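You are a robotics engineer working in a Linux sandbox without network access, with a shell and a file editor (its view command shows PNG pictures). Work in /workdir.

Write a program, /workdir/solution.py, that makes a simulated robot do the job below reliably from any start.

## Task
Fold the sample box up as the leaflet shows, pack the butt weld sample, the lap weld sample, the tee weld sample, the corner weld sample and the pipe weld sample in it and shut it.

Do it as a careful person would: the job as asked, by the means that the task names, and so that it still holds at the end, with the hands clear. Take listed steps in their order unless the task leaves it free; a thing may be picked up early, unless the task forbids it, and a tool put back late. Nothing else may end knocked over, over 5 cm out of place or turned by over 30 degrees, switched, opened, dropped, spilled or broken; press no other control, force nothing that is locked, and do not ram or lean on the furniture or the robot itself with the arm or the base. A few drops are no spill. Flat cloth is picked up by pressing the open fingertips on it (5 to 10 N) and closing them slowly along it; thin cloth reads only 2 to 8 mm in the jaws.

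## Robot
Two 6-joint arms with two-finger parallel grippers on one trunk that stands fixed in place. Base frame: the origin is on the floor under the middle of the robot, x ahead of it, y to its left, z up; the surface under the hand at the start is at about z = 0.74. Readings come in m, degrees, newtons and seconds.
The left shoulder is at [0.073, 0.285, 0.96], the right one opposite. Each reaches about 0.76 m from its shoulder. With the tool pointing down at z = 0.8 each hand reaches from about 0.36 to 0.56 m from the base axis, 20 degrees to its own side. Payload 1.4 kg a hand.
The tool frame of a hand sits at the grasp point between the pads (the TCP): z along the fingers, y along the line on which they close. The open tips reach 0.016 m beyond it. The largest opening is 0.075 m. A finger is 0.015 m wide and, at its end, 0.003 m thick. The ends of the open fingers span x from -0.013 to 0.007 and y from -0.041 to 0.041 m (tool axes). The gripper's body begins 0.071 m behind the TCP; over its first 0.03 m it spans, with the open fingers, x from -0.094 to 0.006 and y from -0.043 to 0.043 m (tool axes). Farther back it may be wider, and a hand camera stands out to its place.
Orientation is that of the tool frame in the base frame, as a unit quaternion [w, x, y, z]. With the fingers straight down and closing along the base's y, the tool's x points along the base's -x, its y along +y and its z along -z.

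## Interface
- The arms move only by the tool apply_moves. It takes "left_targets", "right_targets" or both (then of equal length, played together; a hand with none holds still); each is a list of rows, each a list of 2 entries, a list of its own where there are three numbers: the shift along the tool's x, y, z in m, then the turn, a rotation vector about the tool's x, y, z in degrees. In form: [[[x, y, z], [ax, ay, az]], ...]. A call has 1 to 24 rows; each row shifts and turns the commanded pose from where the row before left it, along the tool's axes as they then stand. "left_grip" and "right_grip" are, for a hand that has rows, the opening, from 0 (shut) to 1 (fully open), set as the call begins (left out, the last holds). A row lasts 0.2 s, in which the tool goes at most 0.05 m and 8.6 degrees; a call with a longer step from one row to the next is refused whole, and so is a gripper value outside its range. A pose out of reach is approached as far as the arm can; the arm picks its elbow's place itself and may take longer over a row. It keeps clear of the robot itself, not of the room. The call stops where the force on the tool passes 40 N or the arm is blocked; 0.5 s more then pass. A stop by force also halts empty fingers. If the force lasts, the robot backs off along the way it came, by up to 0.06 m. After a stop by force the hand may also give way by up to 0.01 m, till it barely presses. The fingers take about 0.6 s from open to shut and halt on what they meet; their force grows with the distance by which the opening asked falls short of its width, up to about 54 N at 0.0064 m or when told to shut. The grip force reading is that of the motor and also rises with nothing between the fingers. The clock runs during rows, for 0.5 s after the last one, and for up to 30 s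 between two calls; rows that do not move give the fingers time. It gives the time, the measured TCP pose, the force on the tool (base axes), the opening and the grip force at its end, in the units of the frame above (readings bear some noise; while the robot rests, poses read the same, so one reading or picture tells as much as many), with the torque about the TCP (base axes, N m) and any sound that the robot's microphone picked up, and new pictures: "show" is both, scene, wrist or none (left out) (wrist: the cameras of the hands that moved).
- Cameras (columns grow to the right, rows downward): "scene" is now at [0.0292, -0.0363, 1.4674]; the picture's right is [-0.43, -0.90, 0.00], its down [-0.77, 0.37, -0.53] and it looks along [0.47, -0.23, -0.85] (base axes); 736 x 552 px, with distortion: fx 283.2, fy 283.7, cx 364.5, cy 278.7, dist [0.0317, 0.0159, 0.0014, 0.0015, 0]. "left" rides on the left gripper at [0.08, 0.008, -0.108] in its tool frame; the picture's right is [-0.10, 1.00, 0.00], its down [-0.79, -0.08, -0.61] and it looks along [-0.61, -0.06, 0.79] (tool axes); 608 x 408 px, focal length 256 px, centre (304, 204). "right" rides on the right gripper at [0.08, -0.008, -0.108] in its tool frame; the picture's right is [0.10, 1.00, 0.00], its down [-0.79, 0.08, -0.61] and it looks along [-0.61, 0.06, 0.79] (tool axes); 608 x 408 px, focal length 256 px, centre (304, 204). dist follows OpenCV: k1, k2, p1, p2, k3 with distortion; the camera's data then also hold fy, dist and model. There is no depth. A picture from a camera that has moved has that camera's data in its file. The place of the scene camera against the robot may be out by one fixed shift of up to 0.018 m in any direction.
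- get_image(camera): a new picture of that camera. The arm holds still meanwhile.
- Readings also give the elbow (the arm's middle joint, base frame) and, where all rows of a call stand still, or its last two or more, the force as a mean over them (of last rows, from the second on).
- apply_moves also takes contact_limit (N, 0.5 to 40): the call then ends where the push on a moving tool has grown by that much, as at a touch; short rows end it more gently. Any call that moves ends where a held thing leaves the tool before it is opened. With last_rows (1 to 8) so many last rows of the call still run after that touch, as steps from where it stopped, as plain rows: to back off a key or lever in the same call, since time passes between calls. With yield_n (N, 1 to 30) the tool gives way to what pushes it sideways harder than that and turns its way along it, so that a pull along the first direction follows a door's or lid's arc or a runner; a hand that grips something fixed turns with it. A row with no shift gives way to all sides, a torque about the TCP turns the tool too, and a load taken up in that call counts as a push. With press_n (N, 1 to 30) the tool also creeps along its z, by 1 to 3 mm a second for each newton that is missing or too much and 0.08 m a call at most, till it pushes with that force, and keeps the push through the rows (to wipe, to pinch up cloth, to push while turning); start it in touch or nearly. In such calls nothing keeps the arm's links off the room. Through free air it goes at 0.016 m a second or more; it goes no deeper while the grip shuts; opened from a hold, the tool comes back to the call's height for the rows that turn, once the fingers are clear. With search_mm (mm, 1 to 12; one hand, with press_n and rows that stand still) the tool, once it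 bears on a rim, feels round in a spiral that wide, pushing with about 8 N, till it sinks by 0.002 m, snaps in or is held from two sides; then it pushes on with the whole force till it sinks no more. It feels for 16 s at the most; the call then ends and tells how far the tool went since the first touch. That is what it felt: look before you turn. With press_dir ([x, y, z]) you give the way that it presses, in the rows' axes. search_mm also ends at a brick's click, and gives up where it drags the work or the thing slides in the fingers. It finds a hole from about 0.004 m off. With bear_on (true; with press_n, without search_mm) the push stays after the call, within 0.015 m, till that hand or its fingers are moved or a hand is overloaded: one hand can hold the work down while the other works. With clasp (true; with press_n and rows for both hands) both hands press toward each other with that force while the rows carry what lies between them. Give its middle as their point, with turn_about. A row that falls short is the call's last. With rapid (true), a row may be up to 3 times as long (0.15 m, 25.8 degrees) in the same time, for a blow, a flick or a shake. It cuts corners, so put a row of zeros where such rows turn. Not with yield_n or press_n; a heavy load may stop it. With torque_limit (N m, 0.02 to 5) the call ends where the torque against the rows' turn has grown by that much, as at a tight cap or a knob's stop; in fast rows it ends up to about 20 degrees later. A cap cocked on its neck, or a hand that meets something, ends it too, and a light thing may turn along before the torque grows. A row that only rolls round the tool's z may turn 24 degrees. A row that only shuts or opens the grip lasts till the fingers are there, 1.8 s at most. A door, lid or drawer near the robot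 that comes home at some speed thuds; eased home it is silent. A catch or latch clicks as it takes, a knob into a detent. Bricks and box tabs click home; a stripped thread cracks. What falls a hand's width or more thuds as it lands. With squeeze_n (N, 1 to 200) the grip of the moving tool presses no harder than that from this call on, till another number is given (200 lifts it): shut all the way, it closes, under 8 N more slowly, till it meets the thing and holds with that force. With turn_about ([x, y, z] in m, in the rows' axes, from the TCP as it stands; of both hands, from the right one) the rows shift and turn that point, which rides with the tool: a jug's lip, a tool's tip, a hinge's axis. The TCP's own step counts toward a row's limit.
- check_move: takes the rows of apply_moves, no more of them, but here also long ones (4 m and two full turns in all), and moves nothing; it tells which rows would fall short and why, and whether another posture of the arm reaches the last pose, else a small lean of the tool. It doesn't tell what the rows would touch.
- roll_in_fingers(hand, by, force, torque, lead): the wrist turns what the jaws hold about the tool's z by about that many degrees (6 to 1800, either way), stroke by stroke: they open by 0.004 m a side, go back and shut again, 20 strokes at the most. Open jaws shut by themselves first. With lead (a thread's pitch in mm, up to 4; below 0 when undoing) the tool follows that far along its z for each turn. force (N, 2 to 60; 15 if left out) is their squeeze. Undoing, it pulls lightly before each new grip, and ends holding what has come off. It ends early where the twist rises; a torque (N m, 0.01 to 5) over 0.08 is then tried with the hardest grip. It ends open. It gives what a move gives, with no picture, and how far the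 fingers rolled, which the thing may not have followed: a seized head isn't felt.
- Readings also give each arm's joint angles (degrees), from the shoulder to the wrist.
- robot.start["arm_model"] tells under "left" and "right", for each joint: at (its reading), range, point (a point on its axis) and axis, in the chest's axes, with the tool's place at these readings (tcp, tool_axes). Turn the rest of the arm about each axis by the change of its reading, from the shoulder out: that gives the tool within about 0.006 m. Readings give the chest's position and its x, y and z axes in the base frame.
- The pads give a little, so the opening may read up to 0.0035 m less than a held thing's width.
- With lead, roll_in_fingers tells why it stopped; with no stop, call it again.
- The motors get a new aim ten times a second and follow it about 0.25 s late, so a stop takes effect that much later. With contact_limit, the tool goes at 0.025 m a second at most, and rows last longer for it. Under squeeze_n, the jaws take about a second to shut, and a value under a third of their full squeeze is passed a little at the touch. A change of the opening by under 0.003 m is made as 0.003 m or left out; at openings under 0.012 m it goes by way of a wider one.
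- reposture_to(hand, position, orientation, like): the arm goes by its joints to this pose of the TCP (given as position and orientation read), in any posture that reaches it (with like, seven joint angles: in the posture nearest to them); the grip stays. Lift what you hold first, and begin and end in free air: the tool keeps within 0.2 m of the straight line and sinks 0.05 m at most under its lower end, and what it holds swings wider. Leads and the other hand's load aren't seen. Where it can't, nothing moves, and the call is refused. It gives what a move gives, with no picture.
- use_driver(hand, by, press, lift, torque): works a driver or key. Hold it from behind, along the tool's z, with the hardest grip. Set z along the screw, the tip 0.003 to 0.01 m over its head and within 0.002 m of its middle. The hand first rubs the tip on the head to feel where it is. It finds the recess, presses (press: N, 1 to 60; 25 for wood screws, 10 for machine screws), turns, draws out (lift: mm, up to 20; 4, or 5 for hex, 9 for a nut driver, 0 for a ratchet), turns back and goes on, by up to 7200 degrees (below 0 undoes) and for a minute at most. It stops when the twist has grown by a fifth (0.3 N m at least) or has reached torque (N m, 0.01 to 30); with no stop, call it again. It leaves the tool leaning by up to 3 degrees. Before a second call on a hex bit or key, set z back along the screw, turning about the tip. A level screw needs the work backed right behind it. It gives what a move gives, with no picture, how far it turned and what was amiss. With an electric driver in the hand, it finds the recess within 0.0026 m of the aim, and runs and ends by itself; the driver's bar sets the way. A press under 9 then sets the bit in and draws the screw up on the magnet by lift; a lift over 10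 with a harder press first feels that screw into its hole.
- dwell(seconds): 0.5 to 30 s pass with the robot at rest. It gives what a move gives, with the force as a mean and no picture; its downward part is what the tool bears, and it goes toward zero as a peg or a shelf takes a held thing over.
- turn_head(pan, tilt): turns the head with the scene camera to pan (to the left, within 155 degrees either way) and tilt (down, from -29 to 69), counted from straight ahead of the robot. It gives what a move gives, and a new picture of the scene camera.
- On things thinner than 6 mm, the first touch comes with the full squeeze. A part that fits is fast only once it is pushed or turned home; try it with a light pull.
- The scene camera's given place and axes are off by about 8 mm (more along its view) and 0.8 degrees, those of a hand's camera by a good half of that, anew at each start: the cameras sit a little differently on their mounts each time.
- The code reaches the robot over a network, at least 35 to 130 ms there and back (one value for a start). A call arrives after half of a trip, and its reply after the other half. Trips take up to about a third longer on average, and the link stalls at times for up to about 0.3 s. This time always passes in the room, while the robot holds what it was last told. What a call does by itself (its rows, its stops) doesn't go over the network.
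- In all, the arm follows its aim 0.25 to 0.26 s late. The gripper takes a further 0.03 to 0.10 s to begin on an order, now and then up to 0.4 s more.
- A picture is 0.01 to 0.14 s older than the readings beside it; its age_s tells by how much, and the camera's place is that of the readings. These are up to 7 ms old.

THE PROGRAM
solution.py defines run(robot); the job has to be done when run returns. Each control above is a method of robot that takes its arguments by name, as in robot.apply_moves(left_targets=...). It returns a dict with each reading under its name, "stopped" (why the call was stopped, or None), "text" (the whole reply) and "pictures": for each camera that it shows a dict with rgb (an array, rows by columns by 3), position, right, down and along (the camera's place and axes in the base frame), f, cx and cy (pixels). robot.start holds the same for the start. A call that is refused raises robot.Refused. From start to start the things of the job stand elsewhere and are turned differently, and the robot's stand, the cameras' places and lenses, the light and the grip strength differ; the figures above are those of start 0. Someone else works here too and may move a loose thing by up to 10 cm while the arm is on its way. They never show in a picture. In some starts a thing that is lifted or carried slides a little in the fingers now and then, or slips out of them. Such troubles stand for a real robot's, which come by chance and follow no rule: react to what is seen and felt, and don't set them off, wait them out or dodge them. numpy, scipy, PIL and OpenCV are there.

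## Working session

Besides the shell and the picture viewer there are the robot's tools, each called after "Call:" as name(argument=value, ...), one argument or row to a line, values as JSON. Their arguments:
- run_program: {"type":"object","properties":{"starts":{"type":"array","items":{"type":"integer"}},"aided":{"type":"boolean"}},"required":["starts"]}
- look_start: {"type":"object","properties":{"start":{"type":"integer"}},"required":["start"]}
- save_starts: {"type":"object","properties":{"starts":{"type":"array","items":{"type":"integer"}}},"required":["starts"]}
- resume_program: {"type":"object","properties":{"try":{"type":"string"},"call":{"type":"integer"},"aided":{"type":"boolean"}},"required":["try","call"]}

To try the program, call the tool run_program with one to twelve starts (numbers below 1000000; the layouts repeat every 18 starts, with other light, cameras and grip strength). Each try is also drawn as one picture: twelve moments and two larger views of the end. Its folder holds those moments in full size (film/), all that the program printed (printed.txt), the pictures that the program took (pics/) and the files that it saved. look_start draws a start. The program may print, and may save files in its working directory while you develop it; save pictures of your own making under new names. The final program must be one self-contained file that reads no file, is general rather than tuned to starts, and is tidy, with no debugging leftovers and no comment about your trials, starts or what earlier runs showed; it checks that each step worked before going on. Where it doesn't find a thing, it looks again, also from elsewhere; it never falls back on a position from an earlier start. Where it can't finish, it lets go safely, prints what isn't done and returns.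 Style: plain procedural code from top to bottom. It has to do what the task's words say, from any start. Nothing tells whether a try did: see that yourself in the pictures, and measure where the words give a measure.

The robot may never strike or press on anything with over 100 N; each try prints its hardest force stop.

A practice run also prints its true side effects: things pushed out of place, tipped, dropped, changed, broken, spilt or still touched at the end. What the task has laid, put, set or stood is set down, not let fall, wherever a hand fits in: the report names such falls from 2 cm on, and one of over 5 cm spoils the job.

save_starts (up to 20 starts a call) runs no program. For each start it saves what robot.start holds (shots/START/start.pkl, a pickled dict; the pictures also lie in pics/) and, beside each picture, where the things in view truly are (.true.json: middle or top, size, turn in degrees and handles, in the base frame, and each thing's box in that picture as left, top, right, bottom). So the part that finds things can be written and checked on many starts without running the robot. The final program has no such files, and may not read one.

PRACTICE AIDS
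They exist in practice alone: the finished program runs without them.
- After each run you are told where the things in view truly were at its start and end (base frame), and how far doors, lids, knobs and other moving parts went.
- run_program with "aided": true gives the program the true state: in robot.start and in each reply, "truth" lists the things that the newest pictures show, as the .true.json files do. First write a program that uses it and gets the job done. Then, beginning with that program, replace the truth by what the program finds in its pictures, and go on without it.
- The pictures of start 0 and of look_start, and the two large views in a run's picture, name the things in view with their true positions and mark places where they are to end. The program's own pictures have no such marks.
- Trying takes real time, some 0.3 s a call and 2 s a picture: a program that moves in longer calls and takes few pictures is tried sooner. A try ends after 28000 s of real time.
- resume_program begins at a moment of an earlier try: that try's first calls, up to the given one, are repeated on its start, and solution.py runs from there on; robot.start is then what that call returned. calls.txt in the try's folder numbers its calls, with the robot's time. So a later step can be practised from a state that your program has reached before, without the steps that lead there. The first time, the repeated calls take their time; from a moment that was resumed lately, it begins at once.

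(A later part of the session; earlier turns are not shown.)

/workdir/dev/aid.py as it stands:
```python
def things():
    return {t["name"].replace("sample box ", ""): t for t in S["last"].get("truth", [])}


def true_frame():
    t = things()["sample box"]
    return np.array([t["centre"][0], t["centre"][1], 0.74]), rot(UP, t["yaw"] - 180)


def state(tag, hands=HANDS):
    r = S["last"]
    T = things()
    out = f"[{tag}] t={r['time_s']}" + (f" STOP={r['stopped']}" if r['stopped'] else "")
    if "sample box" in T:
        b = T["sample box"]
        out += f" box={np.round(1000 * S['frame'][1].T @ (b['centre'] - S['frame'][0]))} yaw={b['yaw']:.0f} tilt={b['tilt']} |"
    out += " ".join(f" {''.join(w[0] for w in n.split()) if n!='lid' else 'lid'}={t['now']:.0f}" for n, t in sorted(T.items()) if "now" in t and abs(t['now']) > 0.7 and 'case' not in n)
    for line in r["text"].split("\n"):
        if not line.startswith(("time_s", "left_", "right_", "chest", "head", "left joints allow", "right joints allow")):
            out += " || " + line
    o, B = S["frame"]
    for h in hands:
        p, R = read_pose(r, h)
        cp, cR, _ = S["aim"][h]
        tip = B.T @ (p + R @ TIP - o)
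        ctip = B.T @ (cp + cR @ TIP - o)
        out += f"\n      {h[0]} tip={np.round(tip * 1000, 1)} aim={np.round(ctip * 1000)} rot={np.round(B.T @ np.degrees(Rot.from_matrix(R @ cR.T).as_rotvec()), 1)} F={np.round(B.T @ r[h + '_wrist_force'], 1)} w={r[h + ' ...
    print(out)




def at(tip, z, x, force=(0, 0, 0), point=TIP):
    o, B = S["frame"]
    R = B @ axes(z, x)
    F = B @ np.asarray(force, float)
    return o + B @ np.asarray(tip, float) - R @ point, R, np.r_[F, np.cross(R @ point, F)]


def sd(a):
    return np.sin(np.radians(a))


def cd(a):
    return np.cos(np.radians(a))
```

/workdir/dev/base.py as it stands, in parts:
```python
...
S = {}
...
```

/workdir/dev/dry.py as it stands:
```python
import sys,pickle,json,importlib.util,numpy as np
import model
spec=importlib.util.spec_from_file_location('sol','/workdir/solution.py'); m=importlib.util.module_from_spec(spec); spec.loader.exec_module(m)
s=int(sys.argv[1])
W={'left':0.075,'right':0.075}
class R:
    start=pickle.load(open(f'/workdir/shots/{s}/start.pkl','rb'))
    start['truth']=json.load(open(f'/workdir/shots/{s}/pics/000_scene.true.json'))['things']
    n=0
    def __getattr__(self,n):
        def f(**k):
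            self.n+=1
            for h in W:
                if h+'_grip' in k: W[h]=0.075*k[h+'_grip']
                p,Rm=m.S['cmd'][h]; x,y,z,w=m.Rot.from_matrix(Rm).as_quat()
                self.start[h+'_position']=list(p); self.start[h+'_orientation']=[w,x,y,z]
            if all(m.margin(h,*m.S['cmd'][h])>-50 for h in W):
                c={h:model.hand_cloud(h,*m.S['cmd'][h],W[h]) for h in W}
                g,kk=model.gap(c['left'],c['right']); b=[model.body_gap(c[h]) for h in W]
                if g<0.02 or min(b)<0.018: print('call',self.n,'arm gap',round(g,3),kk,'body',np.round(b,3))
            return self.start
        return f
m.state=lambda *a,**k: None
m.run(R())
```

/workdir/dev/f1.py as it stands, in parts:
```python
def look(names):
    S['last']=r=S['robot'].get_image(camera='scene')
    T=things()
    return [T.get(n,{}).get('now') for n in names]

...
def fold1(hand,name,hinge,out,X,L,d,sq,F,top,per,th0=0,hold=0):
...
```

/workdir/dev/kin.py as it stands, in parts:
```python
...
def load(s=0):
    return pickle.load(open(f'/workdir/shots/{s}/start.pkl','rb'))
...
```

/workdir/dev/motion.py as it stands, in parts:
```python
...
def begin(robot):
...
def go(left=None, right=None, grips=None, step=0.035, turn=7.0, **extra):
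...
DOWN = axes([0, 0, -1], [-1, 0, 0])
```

Call:
run_program(
  starts=[9],
  aided=true,
)

```text
start 9: the program ran to its end; ended at 119 s after 42 calls; force stops 1, the hardest at 40 N; side effects: lab box is still touched; picture: runs/019_start9/film.png
truly, at the start (base frame, m): sample box middle [0.332, 0.153, 0.741], turned 178.0 degrees; butt weld sample middle [0.486, -0.196, 0.754], turned 4.0 degrees; sample box inside top [0.331, 0.151, 0.743], turned 178.0 degrees; lap weld sample middle [0.457, -0.309, 0.758], turned 74.0 degrees; tee weld sample middle [0.312, -0.214, 0.752], turned -38.0 degrees; corner weld sample middle [0.583, -0.265, 0.762], turned -3.0 degrees; pipe weld sample middle [0.293, -0.288, 0.752], turned 67.0 degrees; sample box lid flap middle [0.319, -0.134, 0.741], turned to 0.0 degrees (shut 90.0, open 0.0); sample box right back ear middle [0.209, 0.058, 0.741], turned to 0.0 degrees (shut 90.0, open 0.0); sample box back wall middle [0.327, 0.052, 0.741], turned to -0.0 degrees (shut 90.0, open 0.0); sample box right lid wing middle [0.216, -0.042, 0.741], turned to 0.0 degrees (shut 90.0, open 0.0); sample box right side middle [0.214, 0.158, 0.741], turned to -0.0 degrees (shut 90.0, open 0.0); sample box lid middle [0.323, -0.043, 0.741], turned to 0.0 degrees (shut 90.0, open 0.0); sample box left back ear middle [0.445, 0.048, 0.741], turned to 0.0 degrees (shut 90.0, open 0.0); sample box left lid wing middle [0.43, -0.051, 0.741], turned to 0.0 degrees (shut 90.0, open 0.0); sample box right front ear middle [0.218, 0.258, 0.741], turned to -0.0 degrees (shut 90.0, open 0.0)
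truly, at the end (base frame, m): sample box middle [0.316, 0.148, 0.741], turned 178.0 degrees; sample box inside top [0.316, 0.147, 0.743], turned 178.0 degrees; tee weld sample middle [0.312, -0.214, 0.752], turned -38.0 degrees; corner weld sample middle [0.583, -0.265, 0.762], turned -3.0 degrees; pipe weld sample middle [0.293, -0.288, 0.752], turned 67.0 degrees; sample box back wall middle [0.313, 0.047, 0.741], turned to 0.1 degrees (shut 90.0, open 0.0); locking pin middle [0.488, 0.225, 0.769], turned 0.0 degrees; sample box right back ear middle [0.195, 0.052, 0.742], turned to 0.1 degrees (shut 90.0, open 0.0); sample box left front ear middle [0.436, 0.244, 0.751], turned to 0.0 degrees (shut 90.0, open 0.0); sample box left side middle [0.432, 0.144, 0.751], turned to 20.4 degrees (shut 90.0, open 0.0); sample box right side middle [0.198, 0.152, 0.742], turned to 0.1 degrees (shut 90.0, open 0.0); near case catch middle [0.55, 0.147, 0.77], turned to 50.0 degrees (shut 0.0, open 50.0); sample box lid middle [0.31, -0.048, 0.742], turned to -0.0 degrees (shut 90.0, open 0.0); sample box right lid wing middle [0.202, -0.048, 0.742], turned to 0.0 degrees (shut 90.0, open 0.0); sample box left back ear middle [0.429, 0.044, 0.751], turned to 0.0 degrees (shut 90.0, open 0.0); sample box front wall middle [0.319, 0.249, 0.742], turned to 0.0 degrees (shut 90.0, open 0.0)
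truly, parts that move: sample box lid flap turns from 90 (shut) to 0 (open) degrees: 0 at the start, 0 to 0 on the way, 0 at the end; sample box right back ear turns from 90 (shut) to 0 (open) degrees: 0 at the start, 0 to 0.1 on the way, 0.1 at the end; sample box back wall turns from 90 (shut) to 0 (open) degrees: -0 at the start, -0 to 0.1 on the way, 0.1 at the end; sample box right lid wing turns from 90 (shut) to 0 (open) degrees: 0 at the start, 0 to 0 on the way, 0 at the end; sample box right side turns from 90 (shut) to 0 (open) degrees: -0 at the start, -0 to 0.1 on the way, 0.1 at the end; sample box lid turns from 90 (shut) to 0 (open) degrees: 0 at the start, 0 to 0 on the way, -0 at the end; sample box left back ear turns from 90 (shut) to 0 (open) degrees: 0 at the start, 0 to 0 on the way, 0 at the end; sample box left lid wing turns from 90 (shut) to 0 (open) degrees: 0 at the start, 0 to 0 on the way, 0 at the end
left hand): the force on the tool passed its limit at 40 N (the readings are from after the stop); the commanded pose is now the measured one []
[70] t=36.6 box=[1. 0. 1.] yaw=178 tilt=0 | ls=62 || stops so far: 1, the hardest at 40 N
[away] t=41.2 box=[-7. -1.  1.] yaw=178 tilt=0 | ls=27 || stops so far: 1, the hardest at 40 N
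!! None ["right hand out of reach, approached as far as the arm can: row 7 (row 7: the arm would meet the robot's body; short by 0.004 m and 1.0 degrees)"]
[hold] t=46.8 box=[0. 0. 1.] yaw=178 tilt=0 | ls=27 || right hand out of reach, approached as far as the arm can: row 7 (row 7: the arm would meet the robot's body; short by 0.004 m and 1.0 degrees) || stops so far: 1, the hardest at 40 N
      r tip=[-35.5 -61.6  -4.1] aim=[-36. -62.  -4.] rot=[0. 0. 0.] F=[-0.7 -1.2 10.2] w=0.0 m=59
[90] t=51.2 box=[0. 0. 1.] yaw=178 tilt=0 | ls=20 || stops so far: 1, the hardest at 40 N
      l tip=[68.2 52.1 26.9] aim=[95. 50. 34.] rot=[0.5 5.6 0.3] F=[ 1.6 -0.6 -0.1] w=0.0 m=40
[away] t=53.6 box=[0. 0. 1.] yaw=178 tilt=0 | ls=20 || stops so far: 1, the hardest at 40 N
[110] t=58.0 box=[0. 0. 1.] yaw=178 tilt=0 | ls=20 || stops so far: 1, the hardest at 40 N
      l tip=[54.2 52.9 25.7] aim=[84. 50. 34.] rot=[0.7 6.1 0.3] F=[ 1.5  0.3 -0.8] w=0.0 m=41
[away] t=60.4 box=[0. 0. 1.] yaw=178 tilt=0 | ls=20 || stops so far: 1, the hardest at 40 N
[130] t=64.8 box=[0. 0. 1.] yaw=178 tilt=0 | ls=20 || stops so far: 1, the hardest at 40 N
      l tip=[45.6 53.  19.7] aim=[73. 50. 29.] rot=[0.7 5.6 0.3] F=[ 2.1 -0.  -0.7] w=0.0 m=41
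[away] t=67.2 box=[0. 0. 1.] yaw=178 tilt=0 | ls=20 || stops so far: 1, the hardest at 40 N
[150] t=71.6 box=[0. 0. 1.] yaw=178 tilt=0 | ls=20 || stops so far: 1, the hardest at 40 N
      l tip=[42.2 53.3 13. ] aim=[65. 50. 21.] rot=[0.6 4.5 0.1] F=[ 1.1 -0.1 -0.5] w=0.0 m=41
[away] t=74.0 box=[0. 0. 1.] yaw=178 tilt=0 | ls=20 || stops so far: 1, the hardest at 40 N
[170] t=78.4 box=[0. 0. 1.] yaw=178 tilt=0 | ls=20 || stops so far: 1, the hardest at 40 N
      l tip=[42.6 53.8  4.2] aim=[60. 50. 11.] rot=[0.7 3.3 0. ] F=[0.5 0.1 1.3] w=0.0 m=41
[away] t=80.8 box=[0. 0. 1.] yaw=178 tilt=0 | ls=20 || stops so far: 1, the hardest at 40 N
[178] t=85.4 box=[0. 0. 1.] yaw=178 tilt=0 | ls=20 || stops so far: 1, the hardest at 40 N
      l tip=[34.8 56.   3.1] aim=[59. 50.  6.] rot=[1.1 4.8 0.5] F=[-0.6  1.2 18.9] w=0.0 m=41
[away] t=88.3 box=[0. 0. 1.] yaw=178 tilt=0 | ls=20 || stops so far: 1, the hardest at 40 N
later [20.4]
```

```bash
cd /workdir/dev && cat > tape.py <<'E'


import pickle, copy, os


class Tape:
    """Practice only: records replies, and replays them so that a resumed try has its variables."""
    def __init__(self, robot, resume):
        self.robot, self.Refused, self.n, self.old = robot, robot.Refused, 0, []
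        self.start = robot.start
        if resume:
            self.start, old = pickle.load(open(f"/workdir/runs/{resume[0]}/tape.pkl", "rb"))
            self.old = old[:resume[1]]
        self.calls = []

    def __getattr__(self, name):
        def call(**k):
            self.n += 1
            if self.n <= len(self.old):
                was, r = self.old[self.n - 1]
                assert was == name, (self.n, was, name)
                if self.n == len(self.old):
                    print("=========== resumed at", self.n)
            else:
                try:
                    r = getattr(self.robot, name)(**k)
                except self.Refused as e:
                    r = str(e)
            self.calls.append((name, r))
            if isinstance(r, str):
                raise self.Refused(r)
            return r
        return call


job = run


def run(robot):
    tape = Tape(robot, RESUME)
    try:
        job(tape)
    finally:
        if "DRY" not in os.environ:
            pickle.dump((tape.start, tape.calls), open("tape.pkl", "wb"))
            pickle.dump(S.get("log"), open("log.pkl", "wb"))
E
cat > build.sh <<'E'
#!/bin/bash
# usage: [R="('020_start9', 14)"] ./build.sh parts...
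cd /workdir/dev
cat base.py motion.py "$@" > ../solution.py
echo -e "\n\nRESUME = ${R:-None}" >> ../solution.py
cat tape.py >> ../solution.py
E
sed -i 's/^import model/import model,os; os.environ["DRY"]="1"/; s/^class R:/class R:\n    Refused=ValueError/' dry.py
sed -i 's/out = f"\[{tag}\] t=/out = f"[{tag}] #{S['"'"'robot'"'"'].n} t=/; s/"right joints allow")/"right joints allow", "stops so far")/' aid.py
cat > e6.py <<'E'
def run(robot):
    begin(robot)
    S['frame']=true_frame()
    robot.turn_head(pan=0,tilt=65)
    go(left=at([0.0,0.0,0.15],[0,0,-1],[-1,0,0]), right=at([0.0,-0.45,0.2],[0,0,-1],[-1,0,0]),grips={'left':1},show='scene')
    A=('left','left side',[0.0914,0,0],[1,0,0],[0,1,0],0.0535)
    a=fold1(*A,0.015,8,17,30,10)
    a=fold1(*A,0.015,8,17,70,10,a)
    ZL=[0,-sd(20),-cd(20)]; ZR=[0,sd(40),-cd(40)]
    go(left=at([0.13,0.05,0.08],ZL,[0,1,0]),right=at([0.0,-0.055,0.05],ZR,[-1,0,0]),grips={'left':0,'right':0})
    go(right=[at([0.0,-0.055,0.004],ZR,[-1,0,0]),at([0.0,-0.055,0.002],ZR,[-1,0,0],[0,0,-15])],step=0.015,show='both'); state('hold',['right'])
    def P(th,r=0.04,F=0):
        n=np.array([sd(th),0,-cd(th)])
        ZL=[-sd(20)*max(0,1-th/90),-sd(20),-cd(20)]
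        return at(np.array([0.0914+r*cd(th),0.05,0.0013+r*sd(th)])+0.004*n,ZL,[0,1,0],-F*n)
    for top,F in ((90,1.5),(110,1.5),(130,2),(150,2),(170,3),(178,10)):
        a=things()['left side']['now']
        go(left=[P(a-10,0.075),P(a-10,0.045)],step=0.02)
        go(left=[P(t,F=F if t==top else 1) for t in np.linspace(a,top,8)],show='both',rest=4); state(top,['left'])
        go(left=[P(t) for t in np.linspace(top,top/2-15,5)]+[P(top/2-15,0.08)],show='both'); state('away',[])
    robot.dwell(seconds=30); print('later',look(['left side']))
E
./build.sh aid.py f1.py e6.py; python3 dry.py 9
```

```text
Traceback (most recent call last):
  File "/workdir/dev/dry.py", line 25, in <module>
    m.run(R())
    ~~~~~^^^^^
  File "/workdir/solution.py", line 348, in run
    job(tape)
    ~~~^^^^^^
  File "/workdir/solution.py", line 299, in run
    a=things()['left side']['now']
      ~~~~~~~~^^^^^^^^^^^^^
KeyError: 'left side'
```

Call:
run_program(
  starts=[9],
  aided=true,
)

```text
start 9: the program ran to its end; ended at 110 s after 36 calls; force stops 0; side effects: lab box is still touched; picture: runs/020_start9/film.png
truly, at the start (base frame, m): sample box middle [0.332, 0.153, 0.741], turned 178.0 degrees; butt weld sample middle [0.486, -0.196, 0.754], turned 4.0 degrees; sample box inside top [0.331, 0.151, 0.743], turned 178.0 degrees; lap weld sample middle [0.457, -0.309, 0.758], turned 74.0 degrees; tee weld sample middle [0.312, -0.214, 0.752], turned -38.0 degrees; corner weld sample middle [0.583, -0.265, 0.762], turned -3.0 degrees; pipe weld sample middle [0.293, -0.288, 0.752], turned 67.0 degrees; sample box lid flap middle [0.319, -0.134, 0.741], turned to 0.0 degrees (shut 90.0, open 0.0); sample box right back ear middle [0.209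, 0.058, 0.741], turned to 0.0 degrees (shut 90.0, open 0.0); sample box back wall middle [0.327, 0.052, 0.741], turned to -0.0 degrees (shut 90.0, open 0.0); sample box right lid wing middle [0.216, -0.042, 0.741], turned to 0.0 degrees (shut 90.0, open 0.0); sample box right side middle [0.214, 0.158, 0.741], turned to -0.0 degrees (shut 90.0, open 0.0); sample box lid middle [0.323, -0.043, 0.741], turned to 0.0 degrees (shut 90.0, open 0.0); sample box left back ear middle [0.445, 0.048, 0.741], turned to 0.0 degrees (shut 90.0, open 0.0); sample box left lid wing middle [0.43, -0.051, 0.741], turned to 0.0 degrees (shut 90.0, open 0.0); sample box right front ear middle [0.218, 0.258, 0.741], turned to -0.0 degrees (shut 90.0, open 0.0)
truly, at the end (base frame, m): sample box middle [0.312, 0.155, 0.741], turned -179.0 degrees; sample box inside top [0.312, 0.154, 0.743], turned -179.0 degrees; tee weld sample middle [0.312, -0.214, 0.752], turned -38.0 degrees; corner weld sample middle [0.583, -0.265, 0.762], turned -3.0 degrees; pipe weld sample middle [0.293, -0.288, 0.752], turned 67.0 degrees; sample box back wall middle [0.314, 0.055, 0.742], turned to 0.1 degrees (shut 90.0, open 0.0); locking pin middle [0.487, 0.226, 0.769], turned -13.0 degrees; sample box left side middle [0.415, 0.158, 0.765], turned to 63.8 degrees (shut 90.0, open 0.0); sample box left front ear middle [0.413, 0.258, 0.765], turned to -0.0 degrees (shut 90.0, open 0.0); sample box right back ear middle [0.196, 0.053, 0.742], turned to 1.1 degrees (shut 90.0, open 0.0); sample box left back ear middle [0.418, 0.058, 0.765], turned to -1.3 degrees (shut 90.0, open 0.0); sample box lid middle [0.316, -0.041, 0.742], turned to -0.1 degrees (shut 90.0, open 0.0); sample box right side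 middle [0.194, 0.153, 0.742], turned to 0.1 degrees (shut 90.0, open 0.0); near case catch middle [0.55, 0.147, 0.77], turned to 50.0 degrees (shut 0.0, open 50.0); sample box right lid wing middle [0.209, -0.046, 0.742], turned to 0.0 degrees (shut 90.0, open 0.0); sample box front wall middle [0.31, 0.256, 0.742], turned to 0.0 degrees (shut 90.0, open 0.0)
truly, parts that move: sample box lid flap turns from 90 (shut) to 0 (open) degrees: 0 at the start, 0 to 0 on the way, 0 at the end; sample box right back ear turns from 90 (shut) to 0 (open) degrees: 0 at the start, 0 to 1.2 on the way, 1.1 at the end; sample box back wall turns from 90 (shut) to 0 (open) degrees: -0 at the start, -0 to 0.1 on the way, 0.1 at the end; sample box right lid wing turns from 90 (shut) to 0 (open) degrees: 0 at the start, 0 to 0 on the way, 0 at the end; sample box right side turns from 90 (shut) to 0 (open) degrees: -0 at the start, -0 to 0.1 on the way, 0.1 at the end; sample box lid turns from 90 (shut) to 0 (open) degrees: 0 at the start, -0.2 to 0 on the way, -0.1 at the end; sample box left back ear turns from 90 (shut) to 0 (open) degrees: 0 at the start, -6.3 to 0 on the way, -1.3 at the end; sample box left lid wing turns from 90 (shut) to 0 (open) degrees: 0 at the start, 0 to 0 on the way, 0 at the end
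[30] #6 t=12.6 box=[-3. -0.  1.] yaw=177 tilt=0 | ls=6
[away] #8 t=16.4 box=[-5. -1.  1.] yaw=178 tilt=0 | ls=6
[70] #12 t=24.1 box=[-6. -1.  1.] yaw=177 tilt=0 | ls=9
[away] #14 t=28.7 box=[-10.  -2.   1.] yaw=178 tilt=0 | ls=9
[hold] #16 t=35.0 box=[0. 0. 1.] yaw=178 tilt=0 | ls=9
      r tip=[ -9.7 -63.2  -6. ] aim=[  0. -55.   2.] rot=[-2.2  1.2  0.1] F=[-0.7 -2.  18. ] w=0.0 m=61
[90] #18 t=40.5 box=[-3.  4.  1.] yaw=-180 tilt=0 | ls=62  rbe=1
      l tip=[112.3  54.2  44.8] aim=[95. 50. 41.] rot=[ 0.7 -3.5 -0.1] F=[4.3 1.3 0.8] w=0.0 m=40
[away] #19 t=42.9 box=[-3.  4.  1.] yaw=-180 tilt=0 | ls=23  rbe=1
[110] #21 t=47.7 box=[-5.  5.  1.] yaw=-179 tilt=0 | ls=91  rbe=1
      l tip=[88.3 47.8 40.3] aim=[81. 50. 40.] rot=[-0.4 -1.5 -0.6] F=[ 4.5 -1.2 -0.8] w=0.0 m=40
[away] #22 t=50.1 box=[-5.  5.  1.] yaw=-179 tilt=0 | ls=46  rbe=1
[130] #24 t=54.7 box=[-5.  5.  1.] yaw=-179 tilt=0 | ls=103  rbe=1
      l tip=[77.3 50.1 36.7] aim=[69. 50. 35.] rot=[-0.  -2.  -0.1] F=[4.4 1.  0.7] w=0.0 m=41
[away] #25 t=57.1 box=[-5.  5.  1.] yaw=-179 tilt=0 | ls=53  rbe=1
[150] #27 t=61.7 box=[-5.  5.  1.] yaw=-179 tilt=0 | ls=105  rbe=1
      l tip=[76.9 50.1 28.6] aim=[59. 50. 25.] rot=[-0.2 -3.6 -0.2] F=[2.4 0.8 3.6] w=0.0 m=41
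[away] #28 t=64.1 box=[-5.  5.  1.] yaw=-179 tilt=0 | ls=57  rbe=1
[170] #30 t=68.7 box=[-5.  5.  1.] yaw=-179 tilt=0 | lbe=-4  ls=110  rbe=1
      l tip=[77.3 49.2 18.4] aim=[53. 50. 12.] rot=[-0.  -5.3 -0.3] F=[2.8 0.4 4.3] w=0.0 m=41
[away] #31 t=71.1 box=[-5.  5.  1.] yaw=-179 tilt=0 | lbe=-1  ls=61  rbe=1
[178] #33 t=76.3 box=[-5.  5.  1.] yaw=-179 tilt=0 | lbe=-6  ls=113  rbe=1
      l tip=[79.7 50.8  8. ] aim=[52. 50.  7.] rot=[ 0.4 -6.  -0.2] F=[ 4.  -0.2  7.5] w=0.0 m=41
[away] #34 t=79.1 box=[-5.  5.  1.] yaw=-179 tilt=0 | lbe=-1  ls=64  rbe=1
later [63.8]
```

```bash
cd /workdir/dev && python3 - <<'E'
s=open('e6.py').read()
s=s.replace("((90,1.5),(110,1.5),(130,2),(150,2),(170,3),(178,10))","((90,1.5),(110,1.5))")
s=s.replace("    robot.dwell(seconds=30); print('later',look(['left side']))\n","""    S['frame']=true_frame()
    go(right=[at([0.0,-0.055,0.03],ZR,[-1,0,0]),at([0.0,-0.2,0.03],ZR,[-1,0,0]),at([0.0,-0.2,0.004],ZR,[-1,0,0])])
    go(right=at([0.0,-0.2,0.002],ZR,[-1,0,0],[0,0,-15]))
    for top,F in ((120,2.5),(135,3),(150,3),(165,3),(178,8)):
        a=things()['left side']['now']
        go(left=[P(a-10,0.075),P(a-10,0.04)],step=0.02)
        go(left=[P(t,F=F if t==top else 2.5) for t in np.linspace(a+10,top,8)],show='both',rest=4); state(top,['left'])
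        go(left=[P(t) for t in np.linspace(top,top/2-5,5)]+[P(top/2-5,0.08)],show='both'); state('away',[])
    robot.dwell(seconds=30); print('later',look(['left side']))
""")
open('e6.py','w').write(s)
E
R="('020_start9',22)" ./build.sh aid.py f1.py e6.py
```

```text
(no output)
```

Call:
resume_program(
  try="020_start9",
  call=22,
  aided=true,
)

```text
start 9: the program ran to its end; ended at 122 s after 19 calls; force stops 0; side effects: lab box lid is still touched; picture: runs/021_start9/film.png
truly, at the start (base frame, m): sample box middle [0.332, 0.153, 0.741], turned 178.0 degrees; butt weld sample middle [0.486, -0.196, 0.754], turned 4.0 degrees; sample box inside top [0.331, 0.151, 0.743], turned 178.0 degrees; lap weld sample middle [0.457, -0.309, 0.758], turned 74.0 degrees; tee weld sample middle [0.312, -0.214, 0.752], turned -38.0 degrees; corner weld sample middle [0.583, -0.265, 0.762], turned -3.0 degrees; pipe weld sample middle [0.293, -0.288, 0.752], turned 67.0 degrees; sample box lid flap middle [0.319, -0.134, 0.741], turned to 0.0 degrees (shut 90.0, open 0.0); sample box right back ear middle [0.209, 0.058, 0.741], turned to 0.0 degrees (shut 90.0, open 0.0); sample box back wall middle [0.327, 0.052, 0.741], turned to -0.0 degrees (shut 90.0, open 0.0); sample box right lid wing middle [0.216, -0.042, 0.741], turned to 0.0 degrees (shut 90.0, open 0.0); sample box right side middle [0.214, 0.158, 0.741], turned to -0.0 degrees (shut 90.0, open 0.0); sample box lid middle [0.323, -0.043, 0.741], turned to 0.0 degrees (shut 90.0, open 0.0); sample box left back ear middle [0.445, 0.048, 0.741], turned to 0.0 degrees (shut 90.0, open 0.0); sample box left lid wing middle [0.43, -0.051, 0.741], turned to 0.0 degrees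 (shut 90.0, open 0.0); sample box right front ear middle [0.218, 0.258, 0.741], turned to -0.0 degrees (shut 90.0, open 0.0)
truly, at the end (base frame, m): sample box middle [0.297, 0.153, 0.742], turned -176.0 degrees; sample box inside top [0.297, 0.151, 0.743], turned -176.0 degrees; tee weld sample middle [0.312, -0.214, 0.752], turned -38.0 degrees; corner weld sample middle [0.583, -0.265, 0.762], turned -3.0 degrees; pipe weld sample middle [0.293, -0.288, 0.752], turned 67.0 degrees; sample box lid middle [0.312, -0.043, 0.741], turned to 0.0 degrees (shut 90.0, open 0.0); sample box lid flap middle [0.318, -0.133, 0.741], turned to 0.1 degrees (shut 90.0, open 0.0); sample box left front ear middle [0.392, 0.261, 0.765], turned to -0.0 degrees (shut 90.0, open 0.0); locking pin middle [0.487, 0.226, 0.769], turned -13.0 degrees; sample box left side middle [0.4, 0.161, 0.765], turned to 63.1 degrees (shut 90.0, open 0.0); sample box right lid wing middle [0.205, -0.054, 0.741], turned to 0.1 degrees (shut 90.0, open 0.0); sample box back wall middle [0.304, 0.053, 0.741], turned to -0.0 degrees (shut 90.0, open 0.0); sample box left lid wing middle [0.419, -0.038, 0.742], turned to 0.1 degrees (shut 90.0, open 0.0); sample box right back ear middle [0.187, 0.045, 0.742], turned to 1.2 degrees (shut 90.0, open 0.0); sample box left back ear middle [0.407, 0.061, 0.765], turned to 0.0 degrees (shut 90.0, open 0.0); near case catch middle [0.55, 0.147, 0.77], turned to 50.0 degrees (shut 0.0, open 50.0)
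truly, parts that move: sample box lid flap turns from 90 (shut) to 0 (open) degrees: 0 at the start, 0 to 0.1 on the way, 0.1 at the end; sample box right back ear turns from 90 (shut) to 0 (open) degrees: 0 at the start, 0 to 1.3 on the way, 1.2 at the end; sample box back wall turns from 90 (shut) to 0 (open) degrees: -0 at the start, -0.1 to 0.1 on the way, -0 at the end; sample box right lid wing turns from 90 (shut) to 0 (open) degrees: 0 at the start, 0 to 0.1 on the way, 0.1 at the end; sample box right side turns from 90 (shut) to 0 (open) degrees: -0 at the start, -0 to 0.1 on the way, 0.1 at the end; sample box lid turns from 90 (shut) to 0 (open) degrees: 0 at the start, -0.1 to 0.1 on the way, 0 at the end; sample box left back ear turns from 90 (shut) to 0 (open) degrees: 0 at the start, 0 to 0 on the way, 0 at the end; sample box left lid wing turns from 90 (shut) to 0 (open) degrees: 0 at the start, 0 to 0.1 on the way, 0.1 at the end
[30] #6 t=12.6 box=[-3. -0.  1.] yaw=177 tilt=0 | ls=6
[away] #8 t=16.4 box=[-5. -1.  1.] yaw=178 tilt=0 | ls=6
[70] #12 t=24.1 box=[-6. -1.  1.] yaw=177 tilt=0 | ls=9
[away] #14 t=28.7 box=[-10.  -2.   1.] yaw=178 tilt=0 | ls=9
[hold] #16 t=35.0 box=[0. 0. 1.] yaw=178 tilt=0 | ls=9
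      r tip=[ -9.7 -63.2  -6. ] aim=[  0. -55.   2.] rot=[-2.2  1.2  0.1] F=[-0.7 -2.  18. ] w=0.0 m=61
[90] #18 t=40.5 box=[-3.  4.  1.] yaw=-180 tilt=0 | ls=62  rbe=1
      l tip=[112.3  54.2  44.8] aim=[95. 50. 41.] rot=[ 0.7 -3.5 -0.1] F=[4.3 1.3 0.8] w=0.0 m=40
[away] #19 t=42.9 box=[-3.  4.  1.] yaw=-180 tilt=0 | ls=23  rbe=1
[110] #21 t=47.7 box=[-5.  5.  1.] yaw=-179 tilt=0 | ls=91  rbe=1
      l tip=[88.3 47.8 40.3] aim=[81. 50. 40.] rot=[-0.4 -1.5 -0.6] F=[ 4.5 -1.2 -0.8] w=0.0 m=40
=========== resumed at 22
[away] #22 t=50.1 box=[-5.  5.  1.] yaw=-179 tilt=0 | ls=46  rbe=1
[120] #26 t=60.2 box=[-6. -2.  1.] yaw=-178 tilt=0 | ls=102
      l tip=[77.3 53.7 36.4] aim=[75. 50. 38.] rot=[ 0.9 -0.4  0.2] F=[4.1 1.2 0.6] w=0.0 m=42
[away] #27 t=62.6 box=[-6. -2.  2.] yaw=-178 tilt=0 | ls=54
[135] #29 t=67.2 box=[-13.  -2.   2.] yaw=-176 tilt=0 | ls=102
      l tip=[69.7 53.9 33. ] aim=[66. 50. 32.] rot=[ 0.5 -1.   0.2] F=[3.6 1.  2.3] w=0.0 m=43
[away] #30 t=69.6 box=[-13.  -2.   2.] yaw=-176 tilt=0 | ls=57
[150] #32 t=74.4 box=[-14.  -2.   1.] yaw=-176 tilt=0 | ls=104
      l tip=[68.5 50.8 27.1] aim=[59. 50. 25.] rot=[ 0.3 -2.2 -0.2] F=[2.8 0.6 3.3] w=0.0 m=43
[away] #33 t=76.9 box=[-14.  -2.   2.] yaw=-176 tilt=0 | ls=59
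[165] #35 t=81.7 box=[-14.  -2.   1.] yaw=-176 tilt=0 | ls=108
      l tip=[69.7 50.3 17.8] aim=[54. 50. 16.] rot=[ 0.2 -3.5 -0.1] F=[2.5 1.1 3.8] w=0.0 m=43
[away] #36 t=84.1 box=[-14.  -2.   2.] yaw=-176 tilt=0 | ls=61
[178] #38 t=88.9 box=[-15.  -2.   1.] yaw=-176 tilt=0 | ls=112
      l tip=[71.2 52.1  5. ] aim=[52. 50.  7.] rot=[ 0.7 -4.3 -0.3] F=[4.3 0.2 5.2] w=0.0 m=43
[away] #39 t=91.5 box=[-15.  -2.   2.] yaw=-176 tilt=0 | ls=63  rbe=1
later [63.1]
```

```bash
cd /workdir/dev && python3 - <<'E'
s=open('e6.py').read()
s=s.replace("""        go(left=[P(t) for t in np.linspace(top,top/2-5,5)]+[P(top/2-5,0.08)],show='both'); state('away',[])
    robot.dwell(seconds=30); print('later',look(['left side']))
""","""        if top==178: robot.dwell(seconds=30); robot.dwell(seconds=30); print('held',look(['left side']))
        go(left=[P(t) for t in np.linspace(top,top/2-5,5)]+[P(top/2-5,0.08)],show='both'); state('away',[])
    S['frame']=true_frame()
    for k in range(5):
        go(left=[P(55,0.075),P(55,0.04)],step=0.02)
        go(left=[P(t,F=3) for t in np.linspace(70,115,5)],show='both',rest=4); state(k,[])
        go(left=[P(t) for t in np.linspace(115,55,5)]+[P(55,0.08)],show='both'); state('away',[])
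""")
open('e6.py','w').write(s)
s=open('tape.py').read()
s=s.replace("""        if resume:
""","""        if resume:
            import sys, io
            self.out, sys.stdout = sys.stdout, io.StringIO()
""").replace("""                    print("=====""","""                    import sys
                    sys.stdout = self.out
                    print("=====""")
open('tape.py','w').write(s)
E
R="('021_start9',38)" ./build.sh aid.py f1.py e6.py; cat ../runs/021_start9/calls.txt | tail -22 | head -3
```

```text
20 44.7 s apply_moves
21 47.7 s apply_moves
22 50.1 s apply_moves
```

Call:
resume_program(
  try="021_start9",
  call=38,
  aided=true,
)

```text
start 9: the program ran to its end; ended at 185 s after 19 calls; force stops 0; side effects: lab box lid is still touched; picture: runs/022_start9/film.png
truly, at the start (base frame, m): sample box middle [0.332, 0.153, 0.741], turned 178.0 degrees; butt weld sample middle [0.486, -0.196, 0.754], turned 4.0 degrees; sample box inside top [0.331, 0.151, 0.743], turned 178.0 degrees; lap weld sample middle [0.457, -0.309, 0.758], turned 74.0 degrees; tee weld sample middle [0.312, -0.214, 0.752], turned -38.0 degrees; corner weld sample middle [0.583, -0.265, 0.762], turned -3.0 degrees; pipe weld sample middle [0.293, -0.288, 0.752], turned 67.0 degrees; sample box lid flap middle [0.319, -0.134, 0.741], turned to 0.0 degrees (shut 90.0, open 0.0); sample box right back ear middle [0.209, 0.058, 0.741], turned to 0.0 degrees (shut 90.0, open 0.0); sample box back wall middle [0.327, 0.052, 0.741], turned to -0.0 degrees (shut 90.0, open 0.0); sample box right lid wing middle [0.216, -0.042, 0.741], turned to 0.0 degrees (shut 90.0, open 0.0); sample box right side middle [0.214, 0.158, 0.741], turned to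 -0.0 degrees (shut 90.0, open 0.0); sample box lid middle [0.323, -0.043, 0.741], turned to 0.0 degrees (shut 90.0, open 0.0); sample box left back ear middle [0.445, 0.048, 0.741], turned to 0.0 degrees (shut 90.0, open 0.0); sample box left lid wing middle [0.43, -0.051, 0.741], turned to 0.0 degrees (shut 90.0, open 0.0); sample box right front ear middle [0.218, 0.258, 0.741], turned to -0.0 degrees (shut 90.0, open 0.0)
truly, at the end (base frame, m): sample box middle [0.284, 0.153, 0.742], turned -173.0 degrees; sample box inside top [0.285, 0.151, 0.743], turned -173.0 degrees; lap weld sample middle [0.457, -0.309, 0.758], turned 74.0 degrees; tee weld sample middle [0.312, -0.214, 0.752], turned -38.0 degrees; corner weld sample middle [0.583, -0.265, 0.762], turned -3.0 degrees; pipe weld sample middle [0.293, -0.288, 0.752], turned 67.0 degrees; sample box lid middle [0.309, -0.042, 0.741], turned to 0.0 degrees (shut 90.0, open 0.0); locking pin middle [0.487, 0.226, 0.769], turned -13.0 degrees; sample box lid flap middle [0.32, -0.132, 0.741], turned to 0.1 degrees (shut 90.0, open 0.0); sample box left side middle [0.386, 0.165, 0.766], turned to 65.6 degrees (shut 90.0, open 0.0); sample box left front ear middle [0.374, 0.265, 0.766], turned to 0.0 degrees (shut 90.0, open 0.0); sample box right lid wing middle [0.203, -0.059, 0.742], turned to 0.2 degrees (shut 90.0, open 0.0); sample box back wall middle [0.297, 0.053, 0.741], turned to -0.0 degrees (shut 90.0, open 0.0); sample box left lid wing middle [0.416, -0.032, 0.742], turned to 0.1 degrees (shut 90.0, open 0.0); near case catch middle [0.55, 0.147, 0.77], turned to 50.0 degrees (shut 0.0, open 50.0); sample box right back ear middle [0.18, 0.039, 0.742], turned to 1.1 degrees (shut 90.0,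 open 0.0)
truly, parts that move: sample box lid flap turns from 90 (shut) to 0 (open) degrees: 0 at the start, 0 to 0.1 on the way, 0.1 at the end; sample box right back ear turns from 90 (shut) to 0 (open) degrees: 0 at the start, 0 to 1.3 on the way, 1.1 at the end; sample box back wall turns from 90 (shut) to 0 (open) degrees: -0 at the start, -0.1 to 0.1 on the way, -0 at the end; sample box right lid wing turns from 90 (shut) to 0 (open) degrees: 0 at the start, 0 to 0.2 on the way, 0.2 at the end; sample box right side turns from 90 (shut) to 0 (open) degrees: -0 at the start, -0 to 0.1 on the way, 0.1 at the end; sample box lid turns from 90 (shut) to 0 (open) degrees: 0 at the start, -0.1 to 0.3 on the way, 0 at the end; sample box left back ear turns from 90 (shut) to 0 (open) degrees: 0 at the start, 0 to 0 on the way, 0 at the end; sample box left lid wing turns from 90 (shut) to 0 (open) degrees: 0 at the start, 0 to 0.1 on the way, 0.1 at the end
=========== resumed at 38
[178] #38 t=88.9 box=[-15.  -2.   1.] yaw=-176 tilt=0 | ls=112
      l tip=[71.2 52.1  5. ] aim=[52. 50.  7.] rot=[ 0.7 -4.3 -0.3] F=[4.3 0.2 5.2] w=0.0 m=43
held [111.7]
[away] #42 t=153.0 box=[-16.  -2.   2.] yaw=-175 tilt=0 | ls=66  rbe=1
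[0] #44 t=157.2 box=[-7.  1.  1.] yaw=-174 tilt=0 | ls=108
[away] #45 t=159.6 box=[-7.  1.  2.] yaw=-174 tilt=0 | ls=66  rbe=1
[1] #47 t=163.6 box=[-11.  -0.   2.] yaw=-173 tilt=0 | ls=102
[away] #48 t=165.9 box=[-11.  -0.   2.] yaw=-173 tilt=0 | ls=66  rbe=1
[2] #50 t=169.9 box=[-11.  -0.   2.] yaw=-173 tilt=0 | ls=102
[away] #51 t=172.4 box=[-11.   1.   2.] yaw=-173 tilt=0 | ls=66  rbe=1
[3] #53 t=176.3 box=[-11.   1.   2.] yaw=-173 tilt=0 | ls=103
[away] #54 t=178.8 box=[-11.   1.   2.] yaw=-173 tilt=0 | ls=66  rbe=1
[4] #56 t=182.8 box=[-12.   1.   2.] yaw=-173 tilt=0 | ls=102
[away] #57 t=185.3 box=[-12.   1.   2.] yaw=-173 tilt=0 | ls=66  rbe=1
```

```bash
cd /workdir/dev && cat >> e6.py <<'E'
    S['frame']=true_frame()
    go(left=at([0.1,0.02,0.1],[0,0,-1],[0,1,0]),right=at([0.0,-0.25,0.1],ZR,[-1,0,0]),grips={'left':0.8})
    def P(th,r=0.012,M=0):
        Z=[-cd(th),0,-sd(th)]
        p,R,W=at(np.array([0.0914,0.0,0.0013])-r*np.array(Z),Z,[0,1,0])
        return p,R,W+np.r_[0,0,0,S['frame'][1]@[0,-M,0]]
    for top,hold in ((120,5),(135,5),(135,20),(145,20)):
        go(left=[P(90,0.08),P(90)],step=0.03,grips={'left':0.8})
        go(left=P(90),grips={'left':0},squeeze_n=40,rest=4)
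        go(left=[P(t,M=(t-90)/100) for t in np.linspace(95,top,5)],show='both'); state(top,['left'])
        robot.dwell(seconds=hold); print('held',look(['left side']))
        go(left=[P(t) for t in np.linspace(top,90,4)])
        go(left=P(90),grips={'left':0.8},rest=1)
        go(left=P(90,0.08),show='both'); state('away',[])
        S['frame']=true_frame()
E
R="('022_start9',57)" ./build.sh aid.py f1.py e6.py
```

```text
(no output)
```

Call:
resume_program(
  try="022_start9",
  call=57,
  aided=true,
)

```text
start 9: the program ran to its end; ended at 293 s after 33 calls; force stops 0; side effects: none; picture: runs/023_start9/film.png
truly, at the start (base frame, m): sample box middle [0.332, 0.153, 0.741], turned 178.0 degrees; butt weld sample middle [0.486, -0.196, 0.754], turned 4.0 degrees; sample box inside top [0.331, 0.151, 0.743], turned 178.0 degrees; lap weld sample middle [0.457, -0.309, 0.758], turned 74.0 degrees; tee weld sample middle [0.312, -0.214, 0.752], turned -38.0 degrees; corner weld sample middle [0.583, -0.265, 0.762], turned -3.0 degrees; pipe weld sample middle [0.293, -0.288, 0.752], turned 67.0 degrees; sample box lid flap middle [0.319, -0.134, 0.741], turned to 0.0 degrees (shut 90.0, open 0.0); sample box right back ear middle [0.209, 0.058, 0.741], turned to 0.0 degrees (shut 90.0, open 0.0); sample box back wall middle [0.327, 0.052, 0.741], turned to -0.0 degrees (shut 90.0, open 0.0); sample box right lid wing middle [0.216, -0.042, 0.741], turned to 0.0 degrees (shut 90.0, open 0.0); sample box right side middle [0.214, 0.158, 0.741], turned to -0.0 degrees (shut 90.0, open 0.0); sample box lid middle [0.323, -0.043, 0.741], turned to 0.0 degrees (shut 90.0, open 0.0); sample box left back ear middle [0.445, 0.048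, 0.741], turned to 0.0 degrees (shut 90.0, open 0.0); sample box left lid wing middle [0.43, -0.051, 0.741], turned to 0.0 degrees (shut 90.0, open 0.0); sample box right front ear middle [0.218, 0.258, 0.741], turned to -0.0 degrees (shut 90.0, open 0.0)
truly, at the end (base frame, m): sample box middle [0.286, 0.133, 0.742], turned -169.0 degrees; butt weld sample middle [0.486, -0.196, 0.754], turned 4.0 degrees; sample box inside top [0.287, 0.132, 0.743], turned -169.0 degrees; lap weld sample middle [0.457, -0.309, 0.758], turned 74.0 degrees; tee weld sample middle [0.312, -0.214, 0.752], turned -38.0 degrees; corner weld sample middle [0.583, -0.265, 0.762], turned -3.0 degrees; pipe weld sample middle [0.293, -0.288, 0.752], turned 67.0 degrees; sample box left side middle [0.378, 0.151, 0.768], turned to 86.0 degrees (shut 90.0, open 0.0); sample box left back ear middle [0.4, 0.053, 0.768], turned to -6.9 degrees (shut 90.0, open 0.0); sample box left front ear middle [0.363, 0.249, 0.768], turned to -6.7 degrees (shut 90.0, open 0.0); sample box lid middle [0.323, -0.06, 0.741], turned to 0.1 degrees (shut 90.0, open 0.0); sample box lid flap middle [0.34, -0.149, 0.742], turned to 0.1 degrees (shut 90.0, open 0.0); locking pin middle [0.487, 0.226, 0.769], turned -13.0 degrees; sample box right lid wing middle [0.218, -0.083, 0.742], turned to 0.2 degrees (shut 90.0, open 0.0); sample box back wall middle [0.305, 0.034, 0.742], turned to -0.1 degrees (shut 90.0, open 0.0); sample box front wall middle [0.268, 0.232, 0.742], turned to 0.7 degrees (shut 90.0, open 0.0)
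truly, parts that move: sample box lid flap turns from 90 (shut) to 0 (open) degrees: 0 at the start, 0 to 0.1 on the way, 0.1 at the end; sample box right back ear turns from 90 (shut) to 0 (open) degrees: 0 at the start, 0 to 1.2 on the way, 1.1 at the end; sample box back wall turns from 90 (shut) to 0 (open) degrees: -0 at the start, -1.5 to 0.1 on the way, -0.1 at the end; sample box right lid wing turns from 90 (shut) to 0 (open) degrees: 0 at the start, 0 to 0.2 on the way, 0.2 at the end; sample box right side turns from 90 (shut) to 0 (open) degrees: -0 at the start, -0 to -0 on the way, -0 at the end; sample box lid turns from 90 (shut) to 0 (open) degrees: 0 at the start, -0.3 to 0.3 on the way, 0.1 at the end; sample box left back ear turns from 90 (shut) to 0 (open) degrees: 0 at the start, -18.1 to 0 on the way, -6.9 at the end; sample box left lid wing turns from 90 (shut) to 0 (open) degrees: 0 at the start, 0 to 0.1 on the way, 0.1 at the end
=========== resumed at 57
[away] #57 t=185.3 box=[-12.   1.   2.] yaw=-173 tilt=0 | ls=66  rbe=1
[120] #61 t=194.7 box=[ -2. -12.   4.] yaw=-173 tilt=1 | bw=-1  ls=119
      l tip=[84.7  1.5 16. ] aim=[85. -0. 12.] rot=[ 0.6 -0.4 -0. ] F=[ 0.3 -0.7 -0.5] w=0.002 m=39
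held [118.7]
[away] #66 t=205.6 box=[ -1. -13.   2.] yaw=-172 tilt=0 | fw=1  ls=70
[135] #69 t=213.1 box=[-2. -2.  2.] yaw=-171 tilt=0 | ls=135
      l tip=[81.8  0.8 11.3] aim=[83.  0. 10.] rot=[ 0.4 -0.5  0.2] F=[ 0.6 -0.6  2.1] w=0.002 m=33
held [134.8]
[away] #74 t=224.6 box=[-0. -2.  2.] yaw=-171 tilt=0 | ls=79
[135] #77 t=232.3 box=[-3. -1.  2.] yaw=-170 tilt=0 | ls=135
      l tip=[81.1  2.3 11.7] aim=[83. -0. 10.] rot=[ 0.5 -0.5  0.3] F=[-0.2  0.   1.8] w=0.002 m=34
held [135.0]
[away] #82 t=258.8 box=[ 1. -3.  2.] yaw=-170 tilt=0 | lbe=-1  lfe=-1  ls=80
[145] #85 t=266.4 box=[-4. -3.  2.] yaw=-170 tilt=0 | lbe=-8  lfe=-8  ls=142
      l tip=[80.7 -0.3 11.1] aim=[82. -0.  8.] rot=[ 0.4 -0.2 -0.2] F=[-1.9 -1.   5.2] w=0.0027 m=32
held [144.1]
[away] #90 t=293.2 box=[-0. -2.  2.] yaw=-169 tilt=0 | lbe=-7  lfe=-7  ls=86
```

```bash
cd /workdir/dev; cat top.py; python3 - <<'E'
import json,glob,numpy as np,collections
A=collections.defaultdict(list)
for s in range(18):
    T={}
    for f in glob.glob(f'../shots/{s}/pics/*.true.json'):
        for t in json.load(open(f))['things']: T[t['name']]=t
    b=T['sample box']
    # refine yaw from parts
    y=np.radians(b['yaw']-180)
    if 'sample box lid flap' in T:
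        d=np.array(T['sample box lid flap']['pivot'][:2])-b['centre'][:2]; y=np.arctan2(d[1],d[0])+np.pi/2
    R=np.array([[np.cos(y),np.sin(y)],[-np.sin(y),np.cos(y)]])
    for n,t in T.items():
        if 'pivot' in t and n.startswith('sample box'):
            A[n].append(np.r_[R@(np.array(t['pivot'][:2])-b['centre'][:2]),R@(np.array(t['centre'][:2])-b['centre'][:2])])
for n,v in sorted(A.items()): print(n,len(v),np.round(1000*np.mean(v,0),1),np.round(1000*np.std(v,0),1))
E
ls ../runs/0{02,03,04,05}*/pics/*left.png | wc -l; cat ../runs/015_start7/pics/001_left.json
```

```text
from base import *
def topview(cam,x0=0.1,x1=0.9,y0=-0.7,y1=0.6,res=0.002,z=0.74,grid=True):
    xs=np.arange(x1,x0,-res); ys=np.arange(y1,y0,-res)
    X,Y=np.meshgrid(xs,ys,indexing='ij')
    uv=project(cam,np.c_[X.ravel(),Y.ravel(),np.full(X.size,z)]).reshape(*X.shape,2).astype(np.float32)
    im=cv2.remap(np.ascontiguousarray(cam['rgb'][:,:,::-1]),uv[...,0],uv[...,1],cv2.INTER_CUBIC)
    if grid:
        for x in np.arange(np.ceil(x0*10)/10,x1,0.1):
            for y in np.arange(np.ceil(y0*10)/10,y1,0.1):
                cv2.circle(im,(int(round((y1-y)/res)),int(round((x1-x)/res))),2,(0,0,255) if abs(y)<1e-6 or abs(x-0.5)<1e-6 else (255,0,0),-1)
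    return im
if __name__=='__main__':
    import kin
    ims=[topview(kin.load(s)['pictures']['scene'],res=0.0025) for s in range(18)]
    cv2.imwrite('/workdir/v/a.png',np.vstack([np.hstack(ims[3*k:3*k+3]) for k in range(6)]))
sample box back wall 18 [-1.000e-01 -7.400e+01 -1.000e-01 -1.007e+02] [0.4 0.3 0.3 0.4]
sample box front wall 9 [  0.2  74.1  -0.  100.7] [0.4 0.3 0.6 0.3]
sample box inner wall 1 [  1.4 134.2   1.7 159.7] [0. 0. 0. 0.]
sample box left back ear 14 [ 118.8  -70.7  117.9 -100. ] [0.4 0.5 0.4 0.4]
sample box left lid wing 11 [  86.8 -196.4  107.1 -199.4] [0.3 0.4 0.3 0.2]
sample box left side 13 [ 9.150e+01 -1.000e-01  1.182e+02 -2.000e-01] [0.4 0.3 0.4 0.5]
sample box lid 17 [   0.  -127.1   -0.2 -196.2] [0.3 0.4 0.2 0.5]
sample box lid flap 17 [ 0.000e+00 -2.651e+02 -1.000e-01 -2.872e+02] [0.  0.4 0.3 0.4]
sample box right back ear 17 [-118.7  -70.6 -118.   -99.9] [0.4 0.5 0.3 0.4]
sample box right front ear 7 [-118.8   70.3 -118.2   99.9] [0.5 0.4 0.6 0.2]
sample box right lid wing 15 [ -87.2 -196.4 -107.3 -199.5] [0.3 0.4 0.4 0.4]
sample box right side 18 [ -91.4    0.  -118.2    0.2] [0.5 0.4 0.4 0.4]
sample box wall top 4 [  0.4 127.2   0.4 130.5] [0.8 0.2 0.7 0.4]
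18
{"position": [0.4144, 0.2899, 0.9428], "right": [0.9923, 0.1123, -0.0516], "down": [0.1202, -0.7815, 0.6122], "along": [0.0285, -0.6137, -0.789], "f": 256.2, "cx": 304.0, "cy": 204.0, "age_s": 0.029}
```

```bash
cd /workdir/dev && cat > e7.py <<'E'
def run(robot):
    begin(robot)
    S['frame']=true_frame()
    robot.turn_head(pan=0,tilt=65)
    PL=(np.array([0.25,0.42,0.95]),DOWN); PR=(np.array([0.25,-0.42,0.95]),DOWN)
    go(left=PL,right=PR,show='scene')
    D=[0,0,-1]
    L=[([0,0.13,0.10],D,[-1,0,0]),([0.0,0.0,0.10],D,[-1,0,0]),([-0.03,-0.08,0.10],[0,-.3,-1],[-1,0,0]),([0.11,0.0,0.05],D,[0,1,0]),([0.11,0.0,0.05],[0.6,0,-1],[0,1,0]),
       ([-0.08,0.0,0.05],D,[0,1,0]),([-0.08,0.0,0.05],[-0.5,-0.4,-1],[0,1,0]),([0.0,0.05,0.05],[0,-0.6,-1],[0,1,0]),([0.0,0.05,0.05],[0,-0.6,-1],[-1,0,0]),([0.05,0.1,0.05],D,[-1,-0.6,0]),([0.05,0.0,0.05],[0.6,0,-1],[-1,0,0]),([0,0.13,0.10],D,[-1,0,0])]
    for a in L: go(left=at(*a),show='wrist',rest=4)
    go(left=PL)
    L=[([0,-0.25,0.10],D,[-1,0,0]),([0.0,-0.15,0.10],D,[-1,0,0]),([-0.02,-0.05,0.10],[0,.3,-1],[-1,0,0]),([0.08,-0.2,0.05],D,[0,-1,0]),([0.1,-0.2,0.05],[0.6,0,-1],[0,-1,0]),
       ([-0.06,-0.2,0.05],D,[0,-1,0]),([-0.06,-0.2,0.05],[-0.3,0.4,-1],[0,-1,0]),([0.0,-0.1,0.05],[0,0.6,-1],[0,-1,0]),([0.0,-0.05,0.05],[0,0.6,-1],[-1,0,0]),([0.02,-0.22,0.05],D,[-1,0.2,0]),([0.05,-0.2,0.05],[0.6,0,-1],[-1,0,0]),([0,-0.25,0.10],D,[-1,0,0])]
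    for a in L: go(right=at(*a),show='wrist',rest=4)
    go(right=PR,show='scene')
E
./build.sh aid.py e7.py; python3 dry.py 9;  python3 dry.py 15
```

```text
call 8 arm gap 0.336 (np.int64(397), np.int64(85)) body [0.009 0.113]
```

```bash
cd /workdir/dev && sed -i 's/(\[-0.08,0.0,0.05\],D/([-0.065,0.0,0.05],D/' e7.py && ./build.sh aid.py e7.py
```

```text
(no output)
```

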